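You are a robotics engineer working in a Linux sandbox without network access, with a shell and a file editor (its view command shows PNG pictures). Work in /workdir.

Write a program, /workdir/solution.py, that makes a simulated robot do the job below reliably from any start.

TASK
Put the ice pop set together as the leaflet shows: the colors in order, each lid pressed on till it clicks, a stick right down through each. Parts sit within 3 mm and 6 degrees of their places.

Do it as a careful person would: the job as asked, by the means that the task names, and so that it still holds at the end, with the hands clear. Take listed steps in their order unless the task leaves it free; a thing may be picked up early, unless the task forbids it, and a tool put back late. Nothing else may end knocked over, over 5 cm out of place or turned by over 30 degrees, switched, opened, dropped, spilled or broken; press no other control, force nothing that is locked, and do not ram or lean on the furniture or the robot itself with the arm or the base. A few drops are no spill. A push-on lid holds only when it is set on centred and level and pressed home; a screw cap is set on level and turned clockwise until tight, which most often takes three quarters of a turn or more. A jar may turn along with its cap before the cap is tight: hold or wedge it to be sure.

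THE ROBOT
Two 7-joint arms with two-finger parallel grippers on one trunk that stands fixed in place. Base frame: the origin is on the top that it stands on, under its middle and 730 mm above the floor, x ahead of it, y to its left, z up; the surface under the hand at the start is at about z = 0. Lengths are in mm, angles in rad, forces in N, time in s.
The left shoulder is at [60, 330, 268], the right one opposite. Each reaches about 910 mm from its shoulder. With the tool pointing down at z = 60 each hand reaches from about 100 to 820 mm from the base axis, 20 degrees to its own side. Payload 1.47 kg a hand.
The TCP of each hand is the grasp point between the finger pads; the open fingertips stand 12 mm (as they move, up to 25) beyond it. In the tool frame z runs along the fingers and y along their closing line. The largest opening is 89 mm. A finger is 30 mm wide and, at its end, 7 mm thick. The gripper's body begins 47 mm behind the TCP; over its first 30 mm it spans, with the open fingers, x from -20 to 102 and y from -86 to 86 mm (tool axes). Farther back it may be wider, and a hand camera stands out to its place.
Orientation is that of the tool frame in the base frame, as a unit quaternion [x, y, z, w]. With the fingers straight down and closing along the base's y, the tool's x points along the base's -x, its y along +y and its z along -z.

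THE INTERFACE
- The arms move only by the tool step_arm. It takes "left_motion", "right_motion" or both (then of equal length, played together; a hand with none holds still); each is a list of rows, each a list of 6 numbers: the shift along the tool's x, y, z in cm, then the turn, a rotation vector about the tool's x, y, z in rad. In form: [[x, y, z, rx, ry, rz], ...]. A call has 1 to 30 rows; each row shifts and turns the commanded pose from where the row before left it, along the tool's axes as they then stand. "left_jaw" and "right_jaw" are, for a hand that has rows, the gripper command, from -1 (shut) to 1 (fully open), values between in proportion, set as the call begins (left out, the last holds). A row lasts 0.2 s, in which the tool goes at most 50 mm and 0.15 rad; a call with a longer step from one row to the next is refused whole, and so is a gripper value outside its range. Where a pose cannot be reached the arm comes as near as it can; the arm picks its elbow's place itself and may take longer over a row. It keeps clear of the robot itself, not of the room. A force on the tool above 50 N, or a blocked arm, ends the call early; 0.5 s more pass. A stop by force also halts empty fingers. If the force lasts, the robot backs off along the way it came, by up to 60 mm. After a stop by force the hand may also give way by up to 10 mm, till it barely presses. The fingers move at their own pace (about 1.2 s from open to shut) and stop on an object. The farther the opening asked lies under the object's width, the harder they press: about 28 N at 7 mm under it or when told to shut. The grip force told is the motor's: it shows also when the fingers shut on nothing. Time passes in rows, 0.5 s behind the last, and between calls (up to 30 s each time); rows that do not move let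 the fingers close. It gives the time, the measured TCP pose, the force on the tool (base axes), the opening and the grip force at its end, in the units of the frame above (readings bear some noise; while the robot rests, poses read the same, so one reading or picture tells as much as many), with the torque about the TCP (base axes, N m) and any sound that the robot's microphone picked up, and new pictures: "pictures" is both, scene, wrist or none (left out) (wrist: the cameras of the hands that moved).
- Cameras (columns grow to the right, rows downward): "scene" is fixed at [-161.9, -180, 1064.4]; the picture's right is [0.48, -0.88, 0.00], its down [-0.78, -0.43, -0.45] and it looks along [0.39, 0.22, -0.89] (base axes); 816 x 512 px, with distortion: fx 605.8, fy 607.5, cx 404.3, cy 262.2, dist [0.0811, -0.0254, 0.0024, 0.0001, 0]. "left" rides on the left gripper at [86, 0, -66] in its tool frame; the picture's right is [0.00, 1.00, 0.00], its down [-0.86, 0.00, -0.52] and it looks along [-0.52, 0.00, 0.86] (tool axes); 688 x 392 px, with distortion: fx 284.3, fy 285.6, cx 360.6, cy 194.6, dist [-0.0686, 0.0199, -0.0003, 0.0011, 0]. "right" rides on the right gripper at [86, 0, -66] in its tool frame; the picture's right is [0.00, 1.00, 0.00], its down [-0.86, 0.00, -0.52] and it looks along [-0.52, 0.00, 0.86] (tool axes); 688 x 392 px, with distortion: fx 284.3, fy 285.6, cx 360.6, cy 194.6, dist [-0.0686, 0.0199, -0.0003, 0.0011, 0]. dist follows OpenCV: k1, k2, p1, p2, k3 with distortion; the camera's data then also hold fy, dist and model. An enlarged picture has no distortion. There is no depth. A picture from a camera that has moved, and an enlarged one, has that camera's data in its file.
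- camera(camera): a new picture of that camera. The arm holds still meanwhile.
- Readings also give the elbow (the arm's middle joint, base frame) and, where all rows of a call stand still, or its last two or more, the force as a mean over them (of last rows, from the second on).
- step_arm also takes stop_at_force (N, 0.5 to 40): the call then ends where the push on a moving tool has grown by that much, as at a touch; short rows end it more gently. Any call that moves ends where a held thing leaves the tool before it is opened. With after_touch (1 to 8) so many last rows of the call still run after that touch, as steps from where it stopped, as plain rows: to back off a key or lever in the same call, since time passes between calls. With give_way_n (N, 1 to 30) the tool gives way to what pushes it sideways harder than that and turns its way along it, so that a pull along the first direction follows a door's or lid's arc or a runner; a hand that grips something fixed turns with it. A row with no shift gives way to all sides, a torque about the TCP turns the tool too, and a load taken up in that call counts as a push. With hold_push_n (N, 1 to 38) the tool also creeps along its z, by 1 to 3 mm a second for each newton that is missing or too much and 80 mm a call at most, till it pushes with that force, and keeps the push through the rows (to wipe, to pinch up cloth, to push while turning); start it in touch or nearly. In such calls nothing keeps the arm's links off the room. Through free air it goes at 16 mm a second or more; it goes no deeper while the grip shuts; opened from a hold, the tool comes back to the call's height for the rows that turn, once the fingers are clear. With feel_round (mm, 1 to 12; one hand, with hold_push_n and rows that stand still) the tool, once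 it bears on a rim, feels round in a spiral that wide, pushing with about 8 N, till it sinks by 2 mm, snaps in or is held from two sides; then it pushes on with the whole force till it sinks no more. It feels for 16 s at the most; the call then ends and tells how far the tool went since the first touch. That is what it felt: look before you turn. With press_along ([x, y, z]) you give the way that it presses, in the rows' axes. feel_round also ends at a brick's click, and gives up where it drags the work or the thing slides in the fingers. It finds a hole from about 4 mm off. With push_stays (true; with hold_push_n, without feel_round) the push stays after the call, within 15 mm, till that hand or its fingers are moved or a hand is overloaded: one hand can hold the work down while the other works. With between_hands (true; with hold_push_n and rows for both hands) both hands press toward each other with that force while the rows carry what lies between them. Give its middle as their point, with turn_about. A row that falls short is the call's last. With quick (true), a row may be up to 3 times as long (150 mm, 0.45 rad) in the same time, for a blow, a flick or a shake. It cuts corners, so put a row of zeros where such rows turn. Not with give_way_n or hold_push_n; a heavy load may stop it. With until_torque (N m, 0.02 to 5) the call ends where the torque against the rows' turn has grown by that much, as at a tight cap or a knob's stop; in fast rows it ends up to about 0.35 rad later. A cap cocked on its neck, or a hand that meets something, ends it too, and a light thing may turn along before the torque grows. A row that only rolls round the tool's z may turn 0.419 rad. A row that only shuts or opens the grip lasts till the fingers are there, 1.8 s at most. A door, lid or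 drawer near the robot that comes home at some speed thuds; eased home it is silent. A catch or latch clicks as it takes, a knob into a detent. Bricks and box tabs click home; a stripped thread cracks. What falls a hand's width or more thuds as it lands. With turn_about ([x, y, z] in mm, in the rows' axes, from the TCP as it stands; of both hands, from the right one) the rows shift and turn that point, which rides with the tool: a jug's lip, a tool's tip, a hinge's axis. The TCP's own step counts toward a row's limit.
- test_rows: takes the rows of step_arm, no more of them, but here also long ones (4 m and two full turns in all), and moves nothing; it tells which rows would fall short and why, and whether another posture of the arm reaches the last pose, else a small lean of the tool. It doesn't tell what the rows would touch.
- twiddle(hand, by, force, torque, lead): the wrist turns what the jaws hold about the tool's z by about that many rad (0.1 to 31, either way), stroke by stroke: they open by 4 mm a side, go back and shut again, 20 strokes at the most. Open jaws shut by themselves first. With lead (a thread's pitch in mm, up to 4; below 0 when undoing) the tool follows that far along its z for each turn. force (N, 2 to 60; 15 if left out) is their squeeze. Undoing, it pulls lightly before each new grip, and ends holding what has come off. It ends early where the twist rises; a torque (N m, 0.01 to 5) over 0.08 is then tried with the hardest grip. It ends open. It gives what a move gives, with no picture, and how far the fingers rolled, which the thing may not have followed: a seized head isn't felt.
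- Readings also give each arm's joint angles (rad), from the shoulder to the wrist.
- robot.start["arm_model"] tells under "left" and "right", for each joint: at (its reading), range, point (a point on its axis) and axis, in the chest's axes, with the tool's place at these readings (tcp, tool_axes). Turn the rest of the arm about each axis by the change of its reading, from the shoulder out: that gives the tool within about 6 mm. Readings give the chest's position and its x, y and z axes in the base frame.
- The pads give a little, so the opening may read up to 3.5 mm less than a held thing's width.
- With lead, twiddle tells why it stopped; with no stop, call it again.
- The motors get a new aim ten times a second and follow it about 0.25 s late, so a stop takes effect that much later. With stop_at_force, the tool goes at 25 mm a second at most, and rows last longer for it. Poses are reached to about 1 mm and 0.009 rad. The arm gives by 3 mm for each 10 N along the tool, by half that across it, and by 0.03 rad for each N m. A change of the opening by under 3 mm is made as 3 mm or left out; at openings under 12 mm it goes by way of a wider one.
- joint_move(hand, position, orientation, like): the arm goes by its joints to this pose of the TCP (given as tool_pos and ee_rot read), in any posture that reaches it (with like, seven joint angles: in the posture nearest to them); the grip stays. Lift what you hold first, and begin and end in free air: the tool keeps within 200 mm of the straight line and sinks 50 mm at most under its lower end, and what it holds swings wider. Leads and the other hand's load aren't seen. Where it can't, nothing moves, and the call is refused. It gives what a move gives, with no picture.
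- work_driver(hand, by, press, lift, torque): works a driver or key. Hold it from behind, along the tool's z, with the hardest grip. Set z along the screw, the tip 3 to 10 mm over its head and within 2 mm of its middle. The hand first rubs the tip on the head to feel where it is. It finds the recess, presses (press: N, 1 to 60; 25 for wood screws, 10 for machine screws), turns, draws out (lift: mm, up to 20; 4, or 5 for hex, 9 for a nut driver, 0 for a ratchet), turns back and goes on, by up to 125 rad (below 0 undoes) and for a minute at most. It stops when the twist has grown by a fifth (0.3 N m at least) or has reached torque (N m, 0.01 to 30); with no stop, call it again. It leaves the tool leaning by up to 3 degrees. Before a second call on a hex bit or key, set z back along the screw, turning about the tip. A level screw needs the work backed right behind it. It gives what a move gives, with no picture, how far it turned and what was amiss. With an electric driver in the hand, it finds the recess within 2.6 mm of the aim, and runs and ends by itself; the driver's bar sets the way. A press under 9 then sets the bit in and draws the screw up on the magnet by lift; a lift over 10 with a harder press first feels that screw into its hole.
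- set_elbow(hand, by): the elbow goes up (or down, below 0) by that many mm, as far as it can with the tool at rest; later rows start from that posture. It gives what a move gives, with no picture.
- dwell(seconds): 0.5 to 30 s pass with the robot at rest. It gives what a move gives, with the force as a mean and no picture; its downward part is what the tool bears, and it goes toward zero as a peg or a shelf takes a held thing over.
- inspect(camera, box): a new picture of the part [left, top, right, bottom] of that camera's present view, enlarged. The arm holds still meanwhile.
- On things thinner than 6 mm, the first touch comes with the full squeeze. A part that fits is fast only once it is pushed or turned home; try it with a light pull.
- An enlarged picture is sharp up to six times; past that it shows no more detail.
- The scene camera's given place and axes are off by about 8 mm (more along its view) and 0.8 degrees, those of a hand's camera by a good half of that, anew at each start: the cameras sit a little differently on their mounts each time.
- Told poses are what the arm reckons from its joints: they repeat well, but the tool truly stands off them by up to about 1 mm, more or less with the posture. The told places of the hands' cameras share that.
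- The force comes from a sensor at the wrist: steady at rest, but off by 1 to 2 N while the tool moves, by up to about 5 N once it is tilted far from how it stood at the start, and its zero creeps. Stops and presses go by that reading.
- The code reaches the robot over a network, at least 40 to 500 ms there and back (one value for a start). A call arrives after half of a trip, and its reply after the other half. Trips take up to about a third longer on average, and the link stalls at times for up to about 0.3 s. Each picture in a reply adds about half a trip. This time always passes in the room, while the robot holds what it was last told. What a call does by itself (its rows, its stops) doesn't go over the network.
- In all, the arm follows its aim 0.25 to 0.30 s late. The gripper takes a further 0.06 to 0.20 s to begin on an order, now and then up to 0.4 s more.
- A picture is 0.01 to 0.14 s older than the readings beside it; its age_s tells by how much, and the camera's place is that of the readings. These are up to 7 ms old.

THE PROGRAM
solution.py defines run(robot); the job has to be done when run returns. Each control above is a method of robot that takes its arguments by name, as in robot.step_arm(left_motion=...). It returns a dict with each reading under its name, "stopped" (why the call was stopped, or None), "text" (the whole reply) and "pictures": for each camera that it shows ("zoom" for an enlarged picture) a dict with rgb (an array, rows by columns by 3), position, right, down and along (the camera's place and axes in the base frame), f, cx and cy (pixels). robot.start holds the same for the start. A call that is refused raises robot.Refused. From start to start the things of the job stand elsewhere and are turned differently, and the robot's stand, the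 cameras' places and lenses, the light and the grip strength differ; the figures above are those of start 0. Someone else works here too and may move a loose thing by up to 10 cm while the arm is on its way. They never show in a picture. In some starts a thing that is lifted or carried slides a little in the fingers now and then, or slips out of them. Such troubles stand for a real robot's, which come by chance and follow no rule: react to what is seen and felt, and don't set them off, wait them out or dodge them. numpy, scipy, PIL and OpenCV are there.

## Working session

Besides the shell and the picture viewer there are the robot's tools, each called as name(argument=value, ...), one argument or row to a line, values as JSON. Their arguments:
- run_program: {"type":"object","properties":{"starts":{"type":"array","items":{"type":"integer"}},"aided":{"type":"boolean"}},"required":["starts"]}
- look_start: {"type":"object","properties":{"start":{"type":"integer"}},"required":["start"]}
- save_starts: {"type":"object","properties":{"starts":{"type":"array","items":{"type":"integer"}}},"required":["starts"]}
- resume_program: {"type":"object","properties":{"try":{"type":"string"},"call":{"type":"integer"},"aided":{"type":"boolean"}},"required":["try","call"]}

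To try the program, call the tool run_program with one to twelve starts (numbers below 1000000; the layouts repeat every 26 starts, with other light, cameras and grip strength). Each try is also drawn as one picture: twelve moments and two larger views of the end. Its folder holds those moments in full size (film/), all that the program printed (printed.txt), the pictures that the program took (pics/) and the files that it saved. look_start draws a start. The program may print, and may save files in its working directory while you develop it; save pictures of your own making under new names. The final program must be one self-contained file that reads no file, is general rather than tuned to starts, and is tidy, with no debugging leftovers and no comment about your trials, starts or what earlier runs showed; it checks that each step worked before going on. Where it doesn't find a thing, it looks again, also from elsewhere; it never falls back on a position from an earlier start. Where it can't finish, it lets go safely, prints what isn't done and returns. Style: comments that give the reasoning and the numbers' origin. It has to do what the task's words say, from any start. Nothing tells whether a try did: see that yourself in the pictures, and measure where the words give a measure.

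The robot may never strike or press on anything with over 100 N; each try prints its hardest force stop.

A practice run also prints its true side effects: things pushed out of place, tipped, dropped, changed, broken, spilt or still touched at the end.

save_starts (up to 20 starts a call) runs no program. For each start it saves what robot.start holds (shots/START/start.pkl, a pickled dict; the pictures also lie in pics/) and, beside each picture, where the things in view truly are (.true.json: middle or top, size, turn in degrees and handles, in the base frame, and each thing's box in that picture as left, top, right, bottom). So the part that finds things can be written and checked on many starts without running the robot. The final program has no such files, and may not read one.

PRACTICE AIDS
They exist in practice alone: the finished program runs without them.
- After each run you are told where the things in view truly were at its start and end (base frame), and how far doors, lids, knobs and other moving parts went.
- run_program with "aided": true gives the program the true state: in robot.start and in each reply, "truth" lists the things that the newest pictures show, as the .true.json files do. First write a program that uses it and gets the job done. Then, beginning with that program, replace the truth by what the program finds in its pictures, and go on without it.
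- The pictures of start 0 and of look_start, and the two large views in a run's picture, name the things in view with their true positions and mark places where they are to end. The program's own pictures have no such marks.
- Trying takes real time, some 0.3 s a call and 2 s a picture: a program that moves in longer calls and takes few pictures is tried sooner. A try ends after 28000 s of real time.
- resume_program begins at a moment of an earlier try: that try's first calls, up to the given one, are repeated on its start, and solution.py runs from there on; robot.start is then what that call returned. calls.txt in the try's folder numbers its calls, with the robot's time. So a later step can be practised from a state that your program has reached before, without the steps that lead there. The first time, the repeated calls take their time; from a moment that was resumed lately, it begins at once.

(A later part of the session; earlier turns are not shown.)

```bash
cd /workdir && cat src/i_handling.py src/k_job.py
```

```text
# ---------------------------------------------------------------------------------------------
# Handling: measuring a part and its seat, picking it up and setting it in
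# ---------------------------------------------------------------------------------------------

GOOD_FIT = 0.4          # share of a part's edge found in the picture; wrong places stay under 0.3
TOUCH = 5.0             # N; the force sensor errs by up to 3 N while the tool moves
SLIDE = 14.0            # the most that a part is taken to have slid down in the hand unseen
SIDEWAYS_GIVE = 0.15    # mm/N, the arm's give across the tool
# A part that meets the rim of its seat is tried again at these offsets, times the width of the range
# in which it goes in. They reach farthest along the hand's heading, where the camera judges worst.
PROBES = np.array([(0, 0, 0), (1, 0, 0), (-1, 0, 0), (0, 0.7, 0), (0, -0.7, 0), (2, 0, 0), (-2, 0, 0)])
CATCH = {STAND: 2.5, PLATE: 2.0, MOLD: 6.0, LID: 1.3, STICK: 3.0}


def landmarks(thing, near):
    """Points on the thing's edges; on a large thing only those close to that point."""
    loops = [loop for _, loop in thing.shape.marks] + [thing.shape.corners]
    points = carry(thing.pose, np.vstack(loops))
    if thing.shape.radius > 100:
        points = points[np.linalg.norm((points - near)[:, :2], axis=1) < 70]
    return points[::1 + len(points) // 60]


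def top_of(thing):
    return carry(thing.pose, thing.shape.corners)[:, 2].max()


def lowest_point(tool, gap):
    return carry(tool, finger_shape(gap).corners)[:, 2].min()


class Handler(Planner):
    """Moves one part at a time."""

    # Measuring ---------------------------------------------------------------------------------

    def visible(self, arm, pose, thing, points):
        """The share of these points of the thing that the camera sees with the tool at that pose."""
        view = arm.view.with_gap(arm.gap).from_tool(pose)
        others = self.known(thing, arm.load) + self.fixed
        held = [arm.load.at(pose @ arm.load.grip)] if arm.load else []
        seen = view.sees(points, Solids(others + held), 6)
        # A stick has no outline against another.
        alike = Solids([other for other in self.sticks if other in others and thing.shape is STICK])
        return (seen & ~alike.hide(points, 2 * points - view.eye, margin=5)).mean()

    def backdrop(self, arm, pose):
        """The share of the load's outline that has bare table behind it with the tool at that pose."""
        eye = (pose @ TOOL_TO_CAMERA)[:3, 3]
        corners = carry(pose @ arm.load.grip, arm.load.shape.corners[::3])
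        points = np.linspace(corners, corners.mean(0), 3).reshape(-1, 3)
        ground = eye + (points - eye) * eye[2] / np.maximum(eye[2] - points[:, 2:], 40)
        hidden = Solids(self.known(arm.load) + self.fixed).hide(ground * (1, 1, 0), eye, 10, margin=12)
        return (self.on_table(ground) & ~hidden).mean()

    def vantages(self, arm, pose, worth):
        """Takes the hand to the place near that pose that is worth the most, and then to two others
        if asked. The tool keeps its direction, so that the arm errs there much as at the pose."""
        heading = frame(yaw=yaw_of(pose) + 180)[:3, :3]
        shifts = np.array(list(itertools.product((-100, -50, 0, 35, 70, 110), (0, -70, 70), (0, 50, 110))), float)
        poses = np.array([shifted(pose, heading @ shift) for shift in shifts])
        joints, reached = self.reach(arm, poses)
        load = load_balls(arm.load.shape, arm.load.grip) if arm.load else ()
        clear = self.room(arm, arm.gap, load=load).clearance(joints)
        merits = np.full(len(poses), -np.inf)
        for k in np.flatnonzero(reached & (clear > 4)):
            merits[k] = worth(poses[k]) - np.linalg.norm(shifts[k]) / 700 - max(14 - clear[k], 0) / 40
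        for _ in range(3):
            best = merits.argmax()
            if not np.isfinite(merits[best]):
                return
            note("vantage", shifts[best], merits[best], clear[best])
            merits[np.linalg.norm(shifts - shifts[best], axis=1) < 60] = -np.inf
            try:
                self.go(arm, poses[best])
            except Blocked:
                continue
            yield

    def observe(self, arm, pose, thing, points):
        """Measures a resting thing from that pose, or from as near it as shows these points."""
        trouble = Blocked(f"the {arm.hand} hand cannot get a view of the {thing.name}")
        for _ in self.vantages(arm, pose, lambda tool: min(self.visible(arm, tool, thing, points), 0.85)):
            if self.measure_resting(arm, thing, points):
                return
            trouble = Missing(thing)
        raise trouble

    def measure(self, arm, thing, points, trials, about):
        """Fits the thing to an enlarged picture of these points; None if it is not there. A trial
        is (handicap, spread): one picture leaves some motions open, so an unlikely one has to fit
        clearly better."""
        view = self.zoom(arm, points, 12)
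        others = Solids(self.known(thing) + self.links(arm))
        best, lead = None, GOOD_FIT
        for handicap, spread in trials if view else ():
            if lead < 1 - handicap:
                keep_case(view, thing, self.known(thing), spread, about)
                pose, share = fit([view], thing, others, spread, about)
                note("measure", thing.name, "share", share, "pose", pose, "change", inverse(about) @ pose @ inverse(thing.pose) @ about)
                keep(view, thing.at(pose), self.known(thing))
                if share - handicap > lead:
                    best, lead = pose, share - handicap
        return best

    def measure_resting(self, arm, thing, points):
        """Measures a thing that rests on the table or in the rack, so that its height is known.
        Tells whether it is there."""
        standing = lean_of(thing.pose) < 10
        turn = 1.0 if thing.shape.radius > 100 else 2.5 * (bool(thing.shape.period) or not standing)
        lean = 1.5 * (thing.shape is STICK and standing)        # sticks stand loosely in their holes
        about = frame(points[points[:, 2] > np.median(points[:, 2]) - 1].mean(0), yaw_of(thing.pose))
        # The narrow trial is for faint edges next to strong ones, which draw the wide one away.
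        pose = self.measure(arm, thing, points, [(0, (4, 4, 0.3, lean, lean, turn)),
                                                 (0.1, (1, 1, 0.3, lean / 2, lean / 2, turn / 2))], about)
        # The plate's holes repeat, so a close look cannot tell how far it has been moved.
        if pose is None or (thing is self.plate and distance(pose, thing.pose) > 8):
            return False
        thing.pose = shifted(pose, (thing.pose[2, 3] - pose[2, 3]) * UP)
        return True

    def measure_load(self, arm, grip, near):
        """Finds how the part lies in the hand. The pads centre it and square it up between them,
        but it can slide and swing along them, downward above all. Edges behind it would pass for
        its own, so it is held over bare table for that."""
        part = arm.load
        turn = 0.7 * bool(part.shape.period)
        swing = {PLATE: 0.6, STICK: 2.0}.get(part.shape, 1.0)
        drop = 0.5 if part.shape is STICK else 6.0      # a stick's slide looks like a swing; a touch tells
        for _ in self.vantages(arm, near, lambda tool: self.backdrop(arm, tool)):
            self.check_load(arm, grip)
            pose = self.measure(arm, part, carry(part.pose, part.shape.corners),
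                                [(0, (0.8, 0.5, drop, 0.4, swing, turn)), (0.1, (3, 0.5, drop, 0.4, 4 * swing, turn)),
                                 (0.15, (6, 0.5, 6, 0.4, 10 * swing, turn))],
                                frame(carry(part.pose, grip.pinch), yaw_of(arm.pose)))
            if pose is not None:
                part.pose, part.grip = pose, inverse(arm.pose) @ pose
                return
        raise Trouble(f"the {part.name} does not lie in the hand as it should")

    def check_load(self, arm, grip):
        if not grip.fits(arm.gap):
            raise Trouble(f"the {arm.hand} hand has no proper hold of the {arm.load.name}")

    # Moving near things ------------------------------------------------------------------------

    def align(self, arm, pose):
        """Goes to the pose, and takes up what the arm falls short of it."""
        if not self.glide(arm, pose, stride=20.0, pause=2):
            raise Blocked(f"the {arm.hand} arm was stopped: {self.readings['stopped']}")
        if distance(arm.pose, pose) > 3 or angle_between(arm.pose, pose) > 2:
            raise Blocked(f"the {arm.hand} hand did not get to {np.round(pose[:3, 3])}")
        if np.linalg.norm(arm.pose[:2, 3] - pose[:2, 3]) > 0.7:
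            self.glide(arm, pose, pause=2)

    def lower(self, arm, pose):
        """Straight down to the pose, or until it touches something; tells by how much it is short
        of the pose. A true touch stops the hand twice at the same height."""
        height = np.inf
        while height - arm.pose[2, 3] > 1:
            height = arm.pose[2, 3]
            if self.glide(arm, pose, stride=5.0, stop_at_force=TOUCH):
                break
        return arm.pose[2, 3] - pose[2, 3]

    def raise_hand(self, arm, by, slant=0.0):
        self.glide(arm, shifted(arm.pose, by * way_up(arm.pose, slant)), stride=15.0, pause=2)

    def press(self, arm, force):
        """Presses straight down until a click or that force, and eases off. The arm gives sideways
        under a load, which would drag the rack along, so the push grows in small steps, each of
        which takes that back."""
        def step(down):
            aim = shifted(line, (arm.pose[2, 3] - down - line[2, 3]) * UP)
            self.glide(arm, shifted(aim, SIDEWAYS_GIVE * (arm.force - zero) * (1, 1, 0)), pause=2)
            return (arm.force - zero)[2]

        line, zero = arm.pose, arm.force * (1, 1, 0)
        push = 0.0
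        for _ in range(30):
            if self.clicked or push > force:
                break
            push = step(1.5)
        for _ in range(20):
            if push < 3:
                break
            push = step(-2.0)

    # Moving a part -----------------------------------------------------------------------------

    def grasp(self, part, plan, top):
        """Comes down on the part from above that height and shuts the jaws on it."""
        arm, grip, part.pose = plan.arm, plan.grip, plan.start
        hold = inverse(part.pose) @ plan.pick
        tips = lowest_point(plan.pick, grip.width)
        over = top + 6 - tips
        hover = max(over + 30, CRUISE + 10 - tips)
        up = way_up(plan.pick, grip.slant)
        self.set_jaws(arm, grip.width + SPARE)
        self.observe(arm, shifted(plan.pick, hover * up), part, landmarks(part, part.middle))
        target = part.pose @ hold
        self.travel(arm, shifted(target, hover * up))
        if not self.can_glide(arm, target, shifted(target, CRUISE * up)):
            raise Blocked(f"the {arm.hand} hand cannot get down to the {part.name}")
        self.align(arm, shifted(target, over * up))
        # The last look comes from just above it: it may have been moved meanwhile.
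        points = landmarks(part, part.middle)
        if self.visible(arm, arm.pose, part, points) > 0.4:
            if not self.measure_resting(arm, part, points):
                raise Missing(part)
            target = part.pose @ hold
            if distance(arm.pose, shifted(target, over * up)) > 2:
                self.align(arm, shifted(target, over * up))
        # A lying stick is so thin that the fingertips have to feel for what it lies on.
        feel = 2.0 * (part.shape is STICK and grip.lean > 0)
        short = self.lower(arm, shifted(target, -feel * UP))
        if short > 2 + feel:
            raise Blocked(f"the fingers met something on their way down to the {part.name}")
        if feel and self.readings["stopped"]:
            self.raise_hand(arm, 0.8)
        self.glide(arm, gap=0, pause=2)
        if not grip.fits(arm.gap):
            self.glide(arm, gap=grip.width + SPARE, pause=2)
            raise Blocked(f"the fingers did not shut on the {part.name} as they should")
        part.grip = inverse(arm.pose) @ part.pose
        # Shutting has pushed it to the middle between the pads.
        part.grip[1, 3] -= carry(part.grip, grip.pinch)[1]

    def pick(self, part, plan):
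        self.grasp(part, plan, top_of(part))
        plan.arm.load, part.former = part, part.pose
        self.raise_hand(plan.arm, CRUISE, plan.grip.slant)
        part.base = None
        self.check_load(plan.arm, plan.grip)

    def seated_tool(self, arm, seat):
        """The tool's pose with its load in the seat, turned as little as its symmetry allows."""
        part = arm.load
        turn = yaw_of(inverse(seat.release) @ part.pose)
        if part.shape.period:
            turn -= wrapped(turn, part.shape.period)
        return seat.release @ frame(yaw=turn) @ inverse(part.grip)

    def insert(self, part, plan, probes):
        """Measures the supports with the hand that brings the part, and sets the part in."""
        arm, seat = plan.arm, plan.seat
        for support in seat.supports:
            self.observe(arm, shifted(plan.place, seat.rise * UP), support, landmarks(support, seat.pose[:3, 3]))
        self.measure_load(arm, plan.grip, shifted(plan.place, seat.rise * UP))
        target = self.seated_tool(arm, seat)
        self.travel(arm, shifted(target, seat.rise * UP))
        if not self.can_glide(arm, target):
            raise Blocked(f"the {arm.hand} hand cannot take the {part.name} down")
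        for offset in CATCH[part.shape] * PROBES[:probes if seat.supports else 1]:
            aim = shifted(target, carry(frame(yaw=yaw_of(target)), offset))
            self.align(arm, shifted(aim, (seat.depth + SLIDE) * UP))
            self.clicked = False    # the touch alone may already snap a lid on
            short = self.lower(arm, shifted(aim, -8 * UP)) - 8
            note("touch", part.name, "off", arm.pose[:3, 3] - target[:3, 3])
            self.check_load(arm, plan.grip)
            # On a rim or a peg it stops at least 6 mm short; a stick, 58 mm.
            if -4 < short < (SLIDE if part.shape is STICK else 4):
                if part.shape is LID and seat.supports:
                    self.press(arm, 35)
                    if not self.clicked:
                        raise Misfit(f"the {part.name} did not click")
                return
            if short > seat.depth + 2.5:        # it has slid down in the hand by that much
                part.grip = inverse(arm.pose) @ shifted(part.pose, (seat.depth - short) * UP)
            if not -5 < short - seat.depth <= 2.5:      # it needs another look
                break
            self.raise_hand(arm, 6)
        raise Misfit(f"the {part.name} does not go into its place")

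    def place(self, part, plan):
        arm, seat = plan.arm, plan.seat
        for probes in (1, 3, len(PROBES)):
            try:
                self.insert(part, plan, probes)
                break
            except (Misfit, Missing) as trouble:
                if probes == len(PROBES) or not arm.load:
                    raise
                note("TROUBLE in place", trouble)
                self.raise_load(arm, seat.pose[2, 3] + seat.rise)
                if isinstance(trouble, Missing):
                    self.find_again(trouble.thing)
                    plan = plan._replace(place=self.approach_seat(arm, plan.grip, part, seat)[1])
                    if plan.place is None or not (trouble.thing.seated or trouble.thing is self.tray):
                        raise Blocked(f"the {arm.hand} hand no longer reaches the place of the {part.name}")
        self.let_go(arm, plan.grip.width + 10)
        part.pose = frame((*part.pose[:2, 3], seat.pose[2, 3]), yaw_of(part.pose), lean_of(seat.pose))
        if seat.supports:
            part.seated, part.base = True, self.tray
        points = landmarks(part, part.middle)
        if not (self.visible(arm, arm.pose, part, points) > 0.4 and self.measure_resting(arm, part, points)):
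            self.observe(arm, arm.pose, part, points)
        note("placed", part.name, "off seat", inverse(seat.pose) @ part.pose, "in tray", inverse(self.tray.pose) @ part.pose)
        if seat.supports and distance(part.pose, seat.pose) > 8:
            part.pose = seat.pose
            raise Missing(part)

    def raise_load(self, arm, level):
        """Straight up, until the load's lowest point is at that level."""
        self.raise_hand(arm, max(level - carry(arm.load.pose, arm.load.shape.corners)[:, 2].min(), 0))

    def let_go(self, arm, gap, top=0.0):
        """Opens the jaws, and goes straight up until the fingers are clear of what they held."""
        top = top_of(arm.load) if arm.load else top
        arm.load = None
        self.glide(arm, gap=gap, pause=2)
        self.raise_hand(arm, max(max(top + 35, CRUISE + 10) - lowest_point(arm.pose, gap), 0))

    def put_aside(self, arm):
        """Sets the load down by feel, however it lies in the hand: on a free spot if the hand gets
        to one, else where it is."""
        part = arm.load
        self.raise_load(arm, RACK_TOP)
        height = arm.pose[2, 3] - carry(part.pose, part.shape.corners)[:, 2].min()
        room = self.room(arm, arm.gap + 20, floor=0.0)
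        for spot, turn in itertools.product(self.free_spots(part, lean_of(part.pose)), (0, 180)):
            # The hand keeps its tilt, and turns the part as the spot has it.
            tool = frame(yaw=yaw_of(spot.pose) + turn - yaw_of(part.pose)) @ shifted(arm.pose, -part.middle)
            tool = shifted(tool, carry(spot.pose, part.shape.middle))
            tool[2, 3] = height
            joints, reached = self.reach(arm, [tool, shifted(tool, CRUISE * UP)])
            if reached.all() and room.clearance(joints, True).min() > 2:
                with contextlib.suppress(Blocked):
                    self.go(arm, shifted(tool, CRUISE * UP))
                    break
        self.lower(arm, shifted(arm.pose, (max(height - arm.pose[2, 3] - 25, 2 - lowest_point(arm.pose, arm.gap))) * UP))
        self.let_go(arm, arm.gap + 20)


# ---------------------------------------------------------------------------------------------
# The job
# ---------------------------------------------------------------------------------------------

LID_ON_MOLD = 71.0      # the height of a clicked lid's edge on its mold
MOLD_FLOOR = 4.0
MOVES = 12              # the most that one part is given, with relays and mishaps
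# The plate's play on the pegs and a mold's in the plate add up to nearly 4 mm. Of the 3 mm allowed,
# the stick's play in the lid takes 0.5 and the measure's doubt as much again.
CENTRED = 1.7


class Assembly(Handler):
    """Works through the leaflet."""

    def steps(self):
        """The leaflet's steps, each as a list of (part, seat)."""
        yield [(stand, Seat([self.tray], frame((x, 0, TRAY_FLOOR)), SOCKET_TOP - TRAY_FLOOR))
               for stand, x in zip(self.stands, (-SOCKET_X, SOCKET_X))]
        yield [(self.plate, Seat(self.stands, frame(STAND_TOP * UP), PEG_TOP - STAND_TOP))]
        if self.plate.pose[:3, 0] @ self.tray.pose[:3, 0] < 0:
            self.plate.pose = self.plate.pose @ frame(yaw=180)
        yield [(mold, Seat([self.plate], frame((PITCH * (k - 2), 0, PLATE_TOP - COLLAR_UNDERSIDE)), COLLAR_UNDERSIDE))
               for k, mold in enumerate(self.molds)]
        yield [(lid, Seat([mold], frame(LID_ON_MOLD * UP), MOLD_TOP - LID_ON_MOLD))
               for lid, mold in zip(self.lids, self.molds)]
        yield [(stick, Seat([lid], frame((MOLD_FLOOR - LID_ON_MOLD) * UP), LID_TOP + LID_ON_MOLD - MOLD_FLOOR))
               for stick, lid in zip(self.sticks, self.lids)]

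    def still_to_do(self):
        """What is left of the first step that is not done."""
        left = ([(part, seat) for part, seat in step if not part.seated] for step in self.steps())
        return next(filter(None, left), [])

    def next_move(self, to_do):
        """(part, plan). Ways that have failed are tried again only if there is no other."""
        while True:
            for part, seat in to_do:
                if plan := self.route(part, seat):
                    return part, plan
            if not self.failed:
                return self.make_room([part for part, _ in to_do])
            self.failed.clear()

    def move(self, part, plan):
        """One move of a part. After a mishap the hand is emptied and the things are found again,
        so that the next move starts from what is truly there."""
        note("PLAN", part.name, plan.arm.hand, "tilt", plan.grip.tilt, "width", plan.grip.width, "cost", plan.cost, "relay" * (not plan.seat.supports), plan.pick, plan.place)
        arm, tool = plan.arm, plan.pick
        try:
            self.pick(part, plan)
            tool = plan.place
            self.place(part, plan)
        except Trouble as trouble:
            note("TROUBLE", trouble)
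            lost = [trouble.thing] if isinstance(trouble, Missing) else []
            if not lost:
                self.failed.append((arm, tool))
            if arm.load:
                lost.append(part)
                with contextlib.suppress(Dropped):
                    self.put_aside(arm)
            self.let_go(arm, arm.gap + 10 * isinstance(trouble, Dropped))
            if isinstance(trouble, Dropped) and distance(part.pose, part.former) < 40:
                part.pose, lost = part.former, []       # it has hardly left its place; the next look tells
            for thing in lost:
                self.find_again(thing)
        checkpoint(self, part.name)

    def assemble(self):
        self.floor = CRUISE - 15
        self.stands.sort(key=lambda stand: carry(inverse(self.tray.pose), stand.middle)[0])
        moves = collections.Counter()
        while to_do := self.still_to_do():
            part, plan = self.next_move(to_do)
            moves[part] += 1
            if moves[part] > MOVES:
                raise Trouble(f"the {part.name} would not go into its place")
            self.move(part, plan)
        self.centre_molds()

    def measure_set(self):
        """The way from each lid to its place over the tray. Lids and tray are measured in the same
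        pictures, one picture at a time, so that the arm's errors cancel."""
        places = np.array([(PITCH * (k - 2), 0) for k in range(len(self.lids))])
        for arm in sorted(self.arms, key=lambda arm: arm.parked):
            sums, weights = np.zeros(places.shape), np.zeros(len(places))
            for view in self.circle(arm, self.tray):
                (tray, trust), *lids = [
                    fit([view], thing, Solids(self.known(thing)), (3, 3, 0, 0, 0, bool(thing.shape.period)))
                    for thing in (self.tray, *self.lids)]
                weight = smoothstep(np.minimum([share for _, share in lids], trust), GOOD_FIT, 0.8)
                sums += weight[:, None] * [(inverse(tray) @ pose)[:2, 3] for pose, _ in lids]
                weights += weight
            if weights.min() > 1:
                note("SEEN", arm.hand, *(sums / weights[:, None] - places), weights)
                return (places - sums / weights[:, None]) @ self.tray.pose[:3, :2].T
        raise Trouble("the finished set could not be measured")

    def centre_molds(self):
        """Pressing lids and feeding sticks in shifts the molds within their play. Each that is too
        far off is taken by its lid's chimney, with the stick between the fingers, and moved back."""
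        for rounds_left in range(4, -1, -1):
            off = [(k, way) for k, way in enumerate(self.measure_set()) if np.linalg.norm(way) > CENTRED]
            if not off:
                return
            for k, way in off if rounds_left else ():
                try:
                    self.nudge(self.lids[k], self.molds[k], way)
                except Trouble as trouble:
                    note("TROUBLE in nudge", trouble)
            checkpoint(self, "nudge")
        raise Trouble("off their middles: " + ", ".join(
            f"the {self.molds[k].name} by {np.linalg.norm(way):.1f} mm" for k, way in off))

    def nudge(self, lid, mold, way):
        options = [(*self.approach(arm, grip, lid, lid.pose, CRUISE, [mold]), arm, grip)
                   for arm in self.arms for grip in GRIPS[LID] if not (grip.lean or grip.slant)]
        cost, tool, arm, grip = min(options, key=lambda option: option[0] + 10 * option[2].parked + option[3].cost)
        if not np.isfinite(cost):
            raise Blocked(f"no hand can get at the {lid.name}")
        try:
            self.grasp(lid, Plan(cost, arm, grip, lid.pose, tool), RACK_TOP)
            lid.pose = shifted(lid.pose, way)
            goal = lid.pose @ inverse(lid.grip)
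            for _ in range(4):
                if np.linalg.norm((goal - arm.pose)[:2, 3]) > 0.4:
                    self.glide(arm, goal, pause=2)
            note("NUDGE", lid.name, arm.hand, way, "left", (goal - arm.pose)[:3, 3], "force", arm.force)
        except Blocked:
            self.failed.append((arm, tool))
            raise
        finally:
            self.let_go(arm, grip.width + SPARE, RACK_TOP)

    def withdraw(self):
        """Empties the hands and takes them away from the set."""
        for arm in sorted(self.arms, key=lambda arm: not arm.load):
            with contextlib.suppress(Trouble):
                if arm.load:
                    self.put_aside(arm)
                self.park(arm)
```

```bash
cd /workdir && cat src/f_robot.py; cat tmp/t19.py; cat build.sh; cat tmp/main_full.py tmp/main_final.py; cat src/z_dev.py; cat tmp/res.sh
```

```text
# ---------------------------------------------------------------------------------------------
# The robot in its room: moving and taking pictures
# ---------------------------------------------------------------------------------------------

WIDEST = 88.8           # the opening at a jaw command of 1
LOOKING_GAP = 10.0      # nearly shut fingers hide the least of the picture


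class Arm:
    """One arm, as the latest readings tell it."""

    def __init__(self, hand, start, readings):
        self.hand, self.readings = hand, readings
        self.kinematics = Kinematics(start, hand)
        self.mount = np.eye(4)      # the camera's true pose in its told one
        self.view = None            # its latest wide picture
        self.load = None
        self.parked = False

    @property
    def pose(self):
        pose = frame(self.readings[self.hand + "_tool_pos"])
        pose[:3, :3] = Rotation.from_quat(self.readings[self.hand + "_ee_rot"]).as_matrix()
        return pose

    @property
    def joints(self):
        return np.array(self.readings[self.hand + "_joint angles"], float)

    @property
    def gap(self):
        return self.readings[self.hand + "_finger_gap"]

    @property
    def force(self):
        return np.array(self.readings[self.hand + "_contact_force"], float)


def rows_through(poses, stride, swing=0.1):
    """step_arm's rows along straight lines through the poses, at most stride mm and swing rad a row."""
    rows = []
    for here, there in zip(poses, poses[1:]):
        change = inverse(here) @ there
        turn = Rotation.from_matrix(change[:3, :3]).as_rotvec()
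        count = int(np.ceil(max(distance(here, there) / stride, np.linalg.norm(turn) / swing, 1e-6)))
        for k in range(count):
            shift = Rotation.from_rotvec(turn * k / count).inv().apply(change[:3, 3]) / count
            rows.append([*(shift / 10).tolist(), *(turn / count).tolist()])
    return rows


class Workplace:
    """The robot, and what it knows of the things around it."""

    def __init__(self, robot):
        self.robot = robot
        self.readings = dict(robot.start)
        self.arms = [Arm(hand, robot.start, self.readings) for hand in HANDS]
        self.fixed = MAST + [arm.kinematics.column for arm in self.arms]
        self.things = []
        self.sides = []             # of the table
        self.floor = 0.0            # the hands keep above this level
        self.at_rest = True
        self.clicked = False        # whether a click has been heard since this was last cleared

    def call(self, control, **arguments):
        try:
            self.readings.update(getattr(self.robot, control)(**arguments))
        except self.robot.Refused as refusal:
            raise Refusal(f"{control} was refused: {refusal}") from refusal
        self.at_rest = control == "dwell"
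        self.clicked |= any(sound in self.readings["text"] for sound in ("snap", "click"))
        for arm in self.arms:
            part = arm.load
            if part:
                part.pose = arm.pose @ part.grip
                if arm.gap < 1.5 or "left the tool" in (self.readings["stopped"] or ""):
                    arm.load = None
                    raise Dropped(part, "slipped out of the hand")

    @property
    def walls(self):
        """A wall rises from the table's far edge, and the robot may stand at an angle to it. So
        each edge that faces within 70 degrees of straight ahead is taken for a wall."""
        return [(normal, place) for normal, place, _ in self.sides if normal[0] > 0.34]

    def other(self, arm):
        return self.arms[arm is self.arms[0]]

    def known(self, *but):
        return [thing for thing in self.things if thing.pose is not None and thing not in but]

    def links(self, arm):
        """What this arm's camera may see of the robot."""
        other = self.other(arm)
        return MAST + arm.kinematics.links(arm.joints)[:-3] + other.kinematics.links(other.joints)

    def room(self, arm, gap, but=(), load=(), floor=None):
        """The room for a plan; the other arm will make way, all but its column."""
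        fixed = MAST + [self.other(arm).kinematics.keep_out]
        return Room(arm.kinematics, self.known(arm.load, *but) + fixed, self.walls, gap, load,
                    self.floor if floor is None else floor)

    def reach(self, arm, poses):
        """Joint angles for the poses, and which are reached. A hand swings about 450 mm wide of
        its shoulder, so it cannot get past a wall that is closer than that."""
        kin = arm.kinematics
        joints, reached = kin.solve(poses)
        for normal, place in self.walls:
            if place - kin.shoulder @ normal < 450:
                facing = np.arctan2(normal[1], normal[0]) * np.sign(kin.axes[0, 2])
                reached &= (joints[:, 0] > facing) == (arm.joints[0] + arm.joints[2] > facing)
        return joints, reached

    # Moving ------------------------------------------------------------------------------------

    def glide(self, arm, *poses, stride=35.0, gap=None, pause=0, **options):
        """Short straight moves. They count from the measured pose, so they also take up what the
        arm lags behind its aim."""
        rows = rows_through([arm.pose, *poses], stride) + [[0.0] * 6] * pause
        if gap is not None:
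            options[arm.hand + "_jaw"] = float(np.clip(2 * gap / WIDEST - 1, -1, 1))
        arm.parked = False
        for first in range(0, len(rows), 30):
            self.call("step_arm", **{arm.hand + "_motion": rows[first:first + 30]}, **options)
            if self.readings["stopped"]:
                break
        self.at_rest = pause > 1
        return not self.readings["stopped"]

    def can_glide(self, arm, *poses):
        rows = rows_through([arm.pose, *poses], np.inf, np.inf)
        reply = self.robot.test_rows(**{arm.hand + "_motion": rows[:30]})
        note("test_rows", reply["text"][:150])
        return len(rows) <= 30 and "short: row" not in reply["text"]

    def set_jaws(self, arm, gap):
        parked = arm.parked
        self.glide(arm, gap=gap, pause=1)
        arm.parked = parked

    def travel(self, arm, pose):
        """A long move, by the joints, round everything that is known."""
        kin, other = arm.kinematics, self.other(arm)
        (goal,), (reached,) = kin.solve(pose)
        load = load_balls(arm.load.shape, arm.load.grip) if arm.load else ()
        obstacles = self.known(arm.load) + MAST + other.kinematics.links(other.joints, True)
        room = Room(kin, obstacles, self.walls, arm.gap, load, self.floor)
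        arm.parked = False
        for share, attempt in ((1, 0), (1, 1), (0.5, 0), (0.5, 2), (0.5, 3)) * reached.item():
            way = room.way(arm.joints, goal, share * TRAVEL_MARGIN, attempt)
            if not way:
                continue
            # joint_move keeps near the straight line, so wide swings go in pieces.
            stops = [like for a, b in zip([arm.joints] + way, way)
                     for like in np.linspace(a, b, 2 + int(abs(b - a)[:6].max() / 1.1))[1:]]
            if all(self.turn_joints(arm, *stop) for stop in zip([*kin.forward(stops)[0][:-1], pose], stops)):
                return
        raise Blocked(f"the {arm.hand} arm finds no way to {np.round(pose[:3, 3])}")

    def turn_joints(self, arm, pose, like):
        """Tells whether it got there. Close to the robot itself joint_move refuses; rows may
        still take the same way."""
        try:
            self.call("joint_move", hand=arm.hand, position=pose[:3, 3].tolist(), like=like.tolist(),
                      orientation=Rotation.from_matrix(pose[:3, :3]).as_quat().tolist())
        except Refusal:
            postures = np.linspace(arm.joints, like, 3 + int(abs(like - arm.joints).max() / 0.15))
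            poses = [*arm.kinematics.forward(postures[1:-1])[0], pose]
            if not self.can_glide(arm, *poses):
                return False
            self.glide(arm, *poses, stride=25.0, pause=2)
        if self.readings["stopped"]:
            raise Blocked(f"the {arm.hand} arm was stopped: {self.readings['stopped']}")
        return distance(arm.pose, pose) < 10 and abs(arm.joints - like).max() < 0.7

    def park(self, arm, postures=None):
        """Swings the arm away from the work, and clear of these postures of the other arm."""
        kin, other = arm.kinematics, self.other(arm)
        postures = [other.joints] if postures is None else postures

        def spare(things):
            return Room(other.kinematics, things, [], WIDEST / 2).clearance(postures, True).min()

        if arm.parked and spare(kin.links(arm.joints, True)) > spare([kin.keep_out]) - 5:
            return
        side = np.sign(kin.shoulder[1])
        poses, joints = self.stations(arm, [
            tool_down(carry(frame(kin.shoulder * (1, 1, 0), side * bearing), (radius, 0, z)), side * bearing + 180)
            for bearing in range(-140, 161, 20)
            for radius, z in ((220, 540), (300, 400), (370, 400), (440, 400), (320, 560))])
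        if len(poses):
            places = poses[:, :3, 3]
            # Far from the work and the other arm, but not stretched out over the table's edge.
            costs = (-np.minimum(np.linalg.norm(places[:, :2] - (300, -150 * side), axis=1), 750) / 30
                     + np.linalg.norm(places[:, :2] - kin.shoulder[:2], axis=1) / 50
                     + abs(joints - arm.joints)[:, :4].sum(1)
                     - [spare(kin.links(each, True)) for each in joints])
            for k in costs.argsort()[:3]:
                try:
                    self.travel(arm, poses[k])
                except Blocked:
                    continue
                arm.parked = True
                return
        raise Blocked(f"there is no place to park the {arm.hand} arm")

    def go(self, arm, pose, postures=None):
        """Travels there once the other arm has made way for that, or for these postures."""
        self.park(self.other(arm), arm.kinematics.solve(pose)[0] if postures is None else postures)
        self.travel(arm, pose)

    # Looking -----------------------------------------------------------------------------------

    def settle(self):
        """A picture is older than its camera's told place, so the arm has to be still."""
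        if not self.at_rest:
            self.call("dwell", seconds=0.5)

    def look(self, arm):
        self.settle()
        picture = self.robot.camera(camera=arm.hand)["pictures"][arm.hand]
        arm.view = View(picture, arm.mount, arm.gap, robot=self.links(arm), arm=arm)
        return arm.view

    def zoom(self, arm, points, margin):
        """An enlarged picture of these points and margin mm around them; None if out of view."""
        self.settle()
        wide = arm.view.from_tool(arm.pose)
        wide.remount(arm.mount)
        pixels = wide.project(points)
        border = margin * wide.scale_at(points.mean(0)) + 5
        size = np.array([wide.width, wide.height])
        low, high = np.clip([pixels.min(0) - border, pixels.max(0) + border], 0, size - 1)
        if (high - low < 12).any():
            return None
        # The enlarged picture has the wide one's shape; more than six times shows nothing new.
        half = size * np.clip(((high - low) / size).max(), 1 / 6, 1) / 2
        middle = np.clip((low + high) / 2, half, size - half)
        window = [int(v) for v in (*np.ceil(middle - half), *np.floor(middle + half))]
        picture = self.robot.inspect(camera=arm.hand, box=window)["pictures"]["zoom"]
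        return View(picture, arm.mount, arm.gap, arm.view.gray, self.links(arm), arm)

    def stations(self, arm, poses):
        """Those of the poses that the empty hand can go to with room to spare, and their joints."""
        joints, reached = self.reach(arm, poses)
        if reached.any():
            reached[reached] = self.room(arm, arm.gap).clearance(joints[reached]) > TRAVEL_MARGIN
        return np.array(poses)[reached], joints[reached]
exec(open('/workdir/tmp/simplan.py').read().split("if __name__")[0])
w=offline(sorted(glob.glob('/workdir/runs/036_start19/cp_*'))[-1])
print([P(s.pose) for s in w.stands]); print(play(w,until=w.plate))
w=offline(sorted(glob.glob('/workdir/runs/036_start19/cp_*'))[-1])
s=[s for s in w.stands if not s.seated][0]
s.pose=frame((200,100,28),40)@frame(pitch=90)@frame(yaw=90)
print(play(w,until=w.plate))
#!/bin/bash
cd /workdir; cat src/[a-y]_*.py src/z_dev.py $1 > solution.py; python -m pyflakes solution.py 2>/dev/null; python -c "import ast;ast.parse(open('solution.py').read())"; wc -l solution.py
def run(robot):
    import traceback
    w=Assembly(Spy(robot)); w.dev_start={k:v for k,v in robot.start.items() if k!='pictures'}
    keepv=[]; look=w.look
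    def look2(arm):
        v=look(arm); keepv.append((w.robot.n,arm.hand,dict((k,x) for k,x in w.readings.items() if k not in('pictures',)))); return v
    w.look=look2
    try:
        try: w.find_everything()
        finally: pickle.dump(dict(keep=keepv,start=w.dev_start,sides=w.sides,things=[(th.name,th.pose) for th in w.things],mounts=[a.mount for a in w.arms]),open('survey.pkl','wb'))
        checkpoint(w,'survey')
        w.assemble(); w.withdraw()
    except Exception:
        log(traceback.format_exc()); print(traceback.format_exc()[-300:])


def run(robot):
    job = Assembly(robot)
    try:
        job.find_everything()
        job.assemble()
    except Trouble as trouble:
        print(f"Not finished: {trouble}.")
        parts = [*job.stands, job.plate, *job.molds, *job.lids, *job.sticks]
        print("Not in place:", ", ".join(part.name for part in parts if not part.seated) or "none")
    finally:
        job.withdraw()


# DEV
import pickle, time, builtins, warnings
warnings.filterwarnings('ignore',message='Gimbal')
LOG=open('log.txt','w')
def log(*a): builtins.print(*a,file=LOG,flush=True)
def note(*args):
    out=[]
    for a in args:
        if isinstance(a,np.ndarray) and a.shape==(4,4):
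            out.append(str(np.round(np.r_[a[:3,3],Rotation.from_matrix(a[:3,:3]).as_euler('ZYX',degrees=True)],1).tolist()))
        elif isinstance(a,(np.ndarray,tuple)): out.append(str(np.round(np.array(a,float),2).tolist()))
        elif isinstance(a,(float,np.floating)): out.append('%.2f'%a)
        else: out.append(str(a))
    log(*out)
class Spy:
    def __init__(s,robot):
        s.r=robot; s.start=robot.start; s.Refused=robot.Refused; s.n=0
    def __getattr__(s,name):
        def f(**k):
            try: r=getattr(s.r,name)(**k)
            except s.r.Refused as e:
                s.n+=1; log('   #%d REFUSED'%s.n,name,{a:np.round(b,2).tolist() if isinstance(b,list) else b for a,b in k.items() if 'motion' not in a},e); raise
            s.n+=1
            if name=='test_rows': return r
            extra=[l[:120] for l in r['text'].split('\n') if l and not l.startswith('stopped') and not l.startswith(('left_','right_','chest','time_s','truth')) and 'joints allow' not in l]
            h=k.get('hand') or k.get('camera') or ('left' if 'left_motion' in k else 'right')
            if name in('step_arm','joint_move'):
                log('   #%d t=%.1f %s %s'%(s.n,r['time_s'],name[:5],h[0]),r[h+'_tool_pos'],'F',r[h+'_contact_force'],'gap',r[h+'_finger_gap'],'q',np.round(r[h+'_joint angles'],2).tolist(),{a:b for a,b in k.items() if a not in('hand','position','orientation','like') and 'motion' not in a} or '',(r['stopped'] or '')[:75],extra or '')
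            elif name in('camera','inspect'): log('   #%d'%s.n,name,h,k.get('box',''))
            return r
        return f
import os
KEPT=[0]
def keep(view,thing,others):
    KEPT[0]+=1; os.makedirs('fits',exist_ok=True)
    im=np.clip(view.rgb*view.gray,0,255).astype(np.uint8)[:,:,::-1].copy(); raw=im.copy()
    e=Edges(view,thing,Solids(others+view.robot))
    if len(e.points):
        e.match(thing.pose,3); m=e.misses(thing.pose); p=view.project(carry(thing.pose,e.points))
        for q,w,mm in zip(p,e.weight,m):
            cv2.circle(im,tuple(np.rint(q*16).astype(int)),14,(0,255,0) if w>.5 and abs(mm)<0.8+0.2*view.scale_at(thing.middle) else ((0,255,255) if w>.5 else (255,0,255)),-1,cv2.LINE_AA,4)
    cv2.putText(im,'%d %s'%(KEPT[0],thing.name),(5,20),0,.7,(255,255,255),2)
    cv2.imwrite('fits/%03d.jpg'%KEPT[0],im); log('      fit picture',KEPT[0])
def keep_case(view,thing,others,spread,about):
    os.makedirs('cases',exist_ok=True)
    pickle.dump(dict(n=KEPT[0]+1,f=view.focal[0],told=view.told,mount=view.arm.mount,gap=view.arm.gap,gray=view.gray,thing=(thing.name,thing.pose),others=[(t.name,t.pose) for t in others],spread=spread,about=about,held=thing is view.arm.load),open('cases/%03d.pkl'%(KEPT[0]+1),'wb'))
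def state_of(w):
    return dict(things=[(t.name,t.pose,t.seated) for t in w.things],more=[(t.base and w.things.index(t.base),t.former) for t in w.things],stands=[w.things.index(s) for s in w.stands],mounts=[a.mount for a in w.arms],sides=w.sides,start=w.dev_start,n=w.robot.n,readings={k:v for k,v in w.readings.items() if k!='pictures'})
def checkpoint(w,name):
    pickle.dump(state_of(w),open('cp_%03d.pkl'%w.robot.n,'wb')); log('CHECKPOINT',w.robot.n,name,'t',w.readings['time_s'],'cpu %.0f'%time.process_time())
def restore(cls,robot,path):
    S=pickle.load(open(path,'rb')); spy=Spy(robot); spy.start=dict(S['start']); spy.start.update(robot.start); spy.start.update(S['readings']); spy.n=S['n']
    w=cls(spy); w.dev_start=S['start']; w.sides=S['sides']
    for t,(n,p,s) in zip(w.things,S['things']): t.pose,t.seated=p,s
    for t in w.things:
        if t.seated: t.base=w.tray
    for t,(b,f) in zip(w.things,S.get('more',[])): t.base,t.former=b and w.things[b],f
    w.floor=85
    w.stands=[w.things[k] for k in S['stands']]
    for a,m in zip(w.arms,S['mounts']): a.mount=m
    for a in w.arms: w.look(a)
    return w
def truth_in_tray(robot):
    T=[]
    for c in ('scene','left','right'):
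        r=robot.camera(camera=c)['truth']; T+=r if isinstance(r,list) else r['things']
    T={(t['name'],tuple(t['centre'])):t for t in T}
    tray=[t for t in T.values() if t['name']=='drip tray'][0]; F=inverse(frame(tray['centre'],tray['yaw']))
    out=[]
    for (n,c),t in sorted(T.items()):
        p=carry(F,c); pitch=138 if 'stand' in n else 50
        if abs(p[1])<20 and n!='drip tray' and 'stick' not in n: out.append('%s(%.1f %.1f)'%(n[:3]+n[-3],p[0]-pitch*round(p[0]/pitch),p[1]))
    log('TRUTH tray',tray['centre'],tray['yaw'],*out)
#!/bin/bash
# res.sh CP : build a main that resumes from this checkpoint
cat > /workdir/tmp/main_r.py <<EOT
def run(robot):
    import traceback
    w=restore(Assembly,robot,'$(ls /workdir/runs/$1*/cp_$2.pkl)')
    try: w.assemble(); w.withdraw()
    except Exception:
        log(traceback.format_exc()); print(traceback.format_exc()[-300:])
EOT
/workdir/build.sh tmp/main_r.py
```

```bash
cd /workdir && cat src/g_survey.py
```

```text
# ---------------------------------------------------------------------------------------------
# Finding the set
# ---------------------------------------------------------------------------------------------

HEADROOM = 330.0        # a hand this high clears the leaflet, the tallest thing on the table
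RACK_TOP = 160.0        # of the sticks in the finished set
FOUND = 0.32            # support: a thing in plain view has 0.5 or more, a lit patch about 0.2


class Survey(Workplace):
    """Knows the parts of the set and finds them on the table."""

    def __init__(self, robot):
        super().__init__(robot)
        self.board = Thing("leaflet", BOARD, "white")
        self.tray = Thing("tray", TRAY, "teal")
        self.block = Thing("stick block", BLOCK, "brown")
        self.plate = Thing("rack plate", PLATE, "white")
        self.stands = [Thing("stand", STAND, "white") for _ in range(2)]
        self.molds = [Thing(colour + " mold", MOLD, colour) for colour in COLOURS]
        self.lids = [Thing(colour + " lid", LID, colour) for colour in COLOURS]
        self.sticks = [Thing("stick", STICK, "wood") for _ in COLOURS]
        for k, stick in enumerate(self.sticks):
            stick.base, stick.offset = self.block, frame((STICK_PITCH * (k - 2), 0, BLOCK_HOLE_FLOOR))
        # Large things come first: once found, they no longer confuse the search for the others.
        self.things = [self.board, self.tray, self.block, *self.sticks, self.plate, *self.molds,
                       *self.lids, *self.stands]
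        self.cells = np.array(list(itertools.product(range(-240, 900, 60), range(-780, 781, 60), [20])), float)

    def find_everything(self):
        views = []
        for arm in self.arms:
            arm.view = View(self.robot.start["pictures"][arm.hand], arm.mount, arm.gap, robot=self.links(arm), arm=arm)
            views.append(arm.view)
        for arm in self.arms:
            self.glide(arm, shifted(arm.pose, max(HEADROOM + 30 - arm.pose[2, 3], 0) * UP), gap=LOOKING_GAP,
                       pause=5)
            views.append(self.look(arm))
        self.sides = find_table(views)
        self.floor = HEADROOM - 50      # until the leaflet is found, it might be anywhere
        interest = np.ones(len(self.cells))
        for arm in self.arms:
            views += self.look_further(interest, [arm], 4)
            self.sides = find_table(views) or self.sides
        views = views[2:]
        self.identify(views, self.things)
        self.search(views, interest, [self.board, self.tray, self.plate])
        self.floor = STICK_LENGTH + 10
        for arm in self.arms[::-1]:
            self.calibrate(arm)
        # The same pictures show more once the cameras' true places are known.
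        for view in views:
            view.remount(view.arm.mount)
        for thing in self.things:
            thing.pose = None
        self.search(views, interest, self.things)
        self.floor = 0.0

    def look_further(self, interest, arms, count=1):
        """Takes those pictures from above that show the most of the table's cells of interest,
        and lowers the interest in what they show."""
        shoulders = np.array([arm.kinematics.shoulder for arm in self.arms])
        wanted = np.linalg.norm(self.cells[:, None, :2] - shoulders[:, :2], axis=2).min(1) < 780
        wanted &= self.on_table(self.cells)
        fixed = Solids(self.fixed + [self.board] * (self.board.pose is not None))
        options, shows = [], []
        for arm in arms:
            foot = arm.kinematics.shoulder * (1, 1, 0)
            bearings = np.sign(foot[1]) * np.arange(-120, 91, 15)
            poses = [tool_down(carry(frame(foot, bearing), (radius, 0, HEADROOM + 45)), bearing + turn, 31)
                     for bearing in bearings for radius in (260, 400, 540) for turn in (90, 180, 270)]
            for pose, joints in zip(*self.stations(arm, poses)):
                if pose[1, 3] * np.sign(foot[1]) > -120:      # the far side is the other arm's
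                    view = arm.view.from_tool(pose)
                    shown = unit(self.cells - view.eye)[:, 2] ** 4 * wanted
                    shown[shown < 0.1] = 0
                    shown[shown > 0] *= view.sees(self.cells[shown > 0], fixed, 50)
                    options.append((arm, pose, joints))
                    shows.append(shown)
        chosen = []
        while options and len(chosen) < count:
            chosen.append((np.array(shows) @ interest).argmax())
            interest *= 1 - 0.8 * shows[chosen[-1]]
            shows[chosen[-1]] = 0 * interest
        views = []
        for arm, pose, _ in sorted((options[k] for k in chosen),
                                   key=lambda option: abs(option[2][0] - 2.5)):
            try:
                self.go(arm, pose)
            except Blocked:
                continue
            if arm.gap > LOOKING_GAP + 5:
                self.set_jaws(arm, LOOKING_GAP)
            views.append(self.look(arm))
        return views

    def search(self, views, interest, things):
        """Looks for those of the things that have no pose, in more pictures if need be."""
        for attempt in range(7):
            for place in self.identify(views, things):
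                interest += 0.3 * self.around(place)
            missing = [thing.name for thing in things if thing.pose is None]
            if not missing:
                return
            if attempt < 6:
                views += self.look_further(interest, [arm for arm in self.arms if not arm.load], 2)
        raise Trouble("not found: " + ", ".join(missing))

    def find_again(self, thing):
        """Looks for a thing that has been moved or dropped, first near where it was. One that
        stood in the tray or the block may have gone along with that."""
        interest = 0.02 + self.around(thing.middle)
        floor, self.floor = self.floor, RACK_TOP + 10
        try:
            views = self.look_further(interest, [arm for arm in self.arms if not arm.load], 3)
            for sought in filter(None, (thing.base, thing)):
                if sought is not thing and self.confirm(views, sought):
                    continue
                group = [sought] + [rider for rider in self.things if rider.base is sought]
                before = [member.pose for member in group]
                for member, pose in zip(group, before):
                    member.pose, member.former, member.offset = None, pose, inverse(before[0]) @ pose
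                try:
                    self.search(views, interest, [sought])
                    if sought.shape in FALLEN:
                        self.look_closely(sought)
                finally:
                    # What stands where it stood, in the tray or the block, keeps its finer measure.
                    moved = sought.pose is not None and (
                        (sought is thing and not thing.base) or distance(sought.pose, before[0]) > 6
                        or lean_of(sought.pose) > 10)
                    for member, pose in zip(group, before) if not moved else ():
                        member.pose = pose
                if moved:
                    sought.base, sought.seated = None, False
                    return
        finally:
            self.floor = floor

    def confirm(self, views, thing):
        """Whether the views show the thing where it is thought to be."""
        pose, share = fit(views, thing, Solids(self.known(thing)), (3, 3, 0, 0, 0, 1))
        note("confirm", thing.name, share, pose)
        return share > 0.35 and distance(pose, thing.pose) < 6

    def look_closely(self, part):
        """Enlarged pictures from several sides tell better how a fallen part lies."""
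        for arm in sorted(self.arms, key=lambda arm: np.linalg.norm(arm.kinematics.shoulder - part.middle)):
            if not arm.load and (views := self.circle(arm, part)):
                part.former, part.pose = part.pose, None
                self.identify(views, [part])
                part.pose = part.former if part.pose is None else part.pose
                return

    def around(self, place):
        """A weight for each cell, which falls off beyond the 100 mm that things get moved by."""
        return np.exp(-(np.linalg.norm((self.cells - place)[:, :2], axis=1) / 130) ** 2)

    def on_table(self, points):
        inside = np.linalg.norm(points[..., :2], axis=-1) < 1000
        for normal, place, seen in self.sides:
            inside &= points @ normal < place + (0 if seen else 300)
        return inside

    def identify(self, views, things):
        """Gives those of the things a pose that the views show well enough. Returns the places
        where they show one faintly."""
        doubtful = []
        for thing in things:
            if thing.pose is not None:
                continue
            astray = thing.former is not None and thing.shape in FALLEN
            leans = [BOARD_LEAN if thing is self.board else 0] * (thing.shape is not STICK)
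            search = Search(views, thing, self.known(thing), self.on_table)
            score, pose = max(map(search.on_the_table, leans + (FALLEN[thing.shape] if astray else [])),
                              key=lambda pair: pair[0], default=(0, None))
            resting = True
            # With more freedom any pose fits a little better, so a propped one must fit clearly better.
            if astray and (propped := search.anywhere())[0] > score + 0.07:
                note("propped", round(score, 2), pose)
                (score, pose), resting = propped, False
            score = 0 if pose is None else search.support(pose)
            if score > FOUND:
                found, others = thing.at(pose), Solids(self.known(thing))
                about = frame(found.middle, yaw_of(pose))
                turn = 3 * (bool(thing.shape.period) or astray)
                pose, share = fit(views, found, others, (4, 4, 0, 0, 0, turn), about)
                balls = load_balls(thing.shape, pose)
                alone = (Solids(others.things + self.fixed).distance(balls[:, :3]) > balls[:, 3] + 8).all()
                if astray and not (alone and resting):
                    # A silhouette hardly shows whether one side rests on the tray's rim; the edges do.
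                    arms = carry(inverse(about) @ found.pose, thing.shape.corners)
                    turns = [min(np.degrees(5 / np.linalg.norm(np.delete(arms, k, 1), axis=1).max()), 10) for k in range(3)]
                    free = fit(views, found, others, (3, 3, 4, *turns), about)
                    note("free fit", share, free[1], free[0])
                    if free[1] > share + 0.12 * resting:
                        pose, share = free
                if astray and alone:
                    pose = shifted(pose, -carry(pose, thing.shape.corners)[:, 2].min() * UP)
                thing.pose = restated(thing.shape, pose)
                note("identify", thing.name, round(score, 2), round(float(share), 2), thing.pose)
            elif score > FOUND / 2:
                note("not identified", thing.name, round(score, 2), pose)
                doubtful.append(thing.at(pose).middle)
            if thing in (self.tray, self.block) and thing.pose is not None:
                if thing.former is not None and thing.pose[:3, 0] @ thing.former[:3, 0] < 0:
                    thing.pose = thing.pose @ frame(yaw=180)
                for rider in self.things:
                    if rider.base is thing:
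                        rider.pose = thing.pose @ rider.offset
        return doubtful

    def circle(self, arm, thing):
        """Enlarged pictures of a thing, with what stands in it, from up to four unlike sides;
        none if the hand cannot get to three."""
        if arm.gap > LOOKING_GAP + 5:
            self.set_jaws(arm, LOOKING_GAP)
        group = [thing] + [rider for rider in self.things if rider.base is thing]
        corners = np.vstack([carry(member.pose, member.shape.corners) for member in group])
        poses = []
        for yaw, tilt, reach in itertools.product(range(0, 360, 20), (0, 25), (200, 260, 340)):
            camera = tool_down((0, 0, 0), yaw, tilt) @ TOOL_TO_CAMERA
            # The fingers are below the picture's middle, so the part goes above it.
            poses.append(tool_down(corners.mean(0) - carry(camera, (0, -0.2 * reach, reach)), yaw, tilt))
        poses, joints = self.stations(arm, poses)
        others = Solids(self.known(*group) + self.fixed)
        points = carry(thing.pose, list(itertools.product(
            *(np.linspace(low, high, 3 + int((high - low) / 35))[1:-1]
              for low, high in zip(thing.shape.low, thing.shape.high)))))
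        view = arm.view.with_gap(arm.gap)
        merit = np.array([view.from_tool(pose).sees(points, others, 8).mean() for pose in poses])
        merit = (merit > 0.6) * (merit - poses[:, 2, 3] / 1000)
        turns = Rotation.from_matrix(poses[:, :3, :3]) if len(poses) else []
        chosen, unlike = [], np.ones(len(poses))
        while len(chosen) < 4 and (merit * unlike > 0.1).any():
            chosen.append((merit * unlike).argmax())
            unlike = np.minimum(unlike, (turns * turns[int(chosen[-1])].inv()).magnitude() / np.pi)
        views = []
        for k in sorted(chosen, key=lambda k: joints[k, 6]) if len(chosen) > 2 else ():
            try:
                self.go(arm, poses[k])
            except Blocked:
                continue
            views += filter(None, [self.zoom(arm, corners, 15)])
        return views if len(views) > 2 else []

    def calibrate(self, arm):
        """Finds where the camera truly sits, from pictures of one part from unlike sides. The
        plate's long crisp edges serve best; the tray does where the plate is hard to get at."""
        for thing in (self.plate, self.tray, self.plate, self.tray):
            if views := self.circle(arm, thing):
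                pose, share, mount = fit(views, thing, Solids(self.known(thing) + self.fixed),
                                         (10, 10, 0.7, 0.1, 0.1, 2), mount=arm.mount)
                note("calibrate", arm.hand, thing.name, len(views), round(float(share), 2), pose, mount)
                if share > 0.6:
                    arm.mount, thing.pose = mount, pose
                    return
        raise Trouble(f"the {arm.hand} camera could not be calibrated")
```

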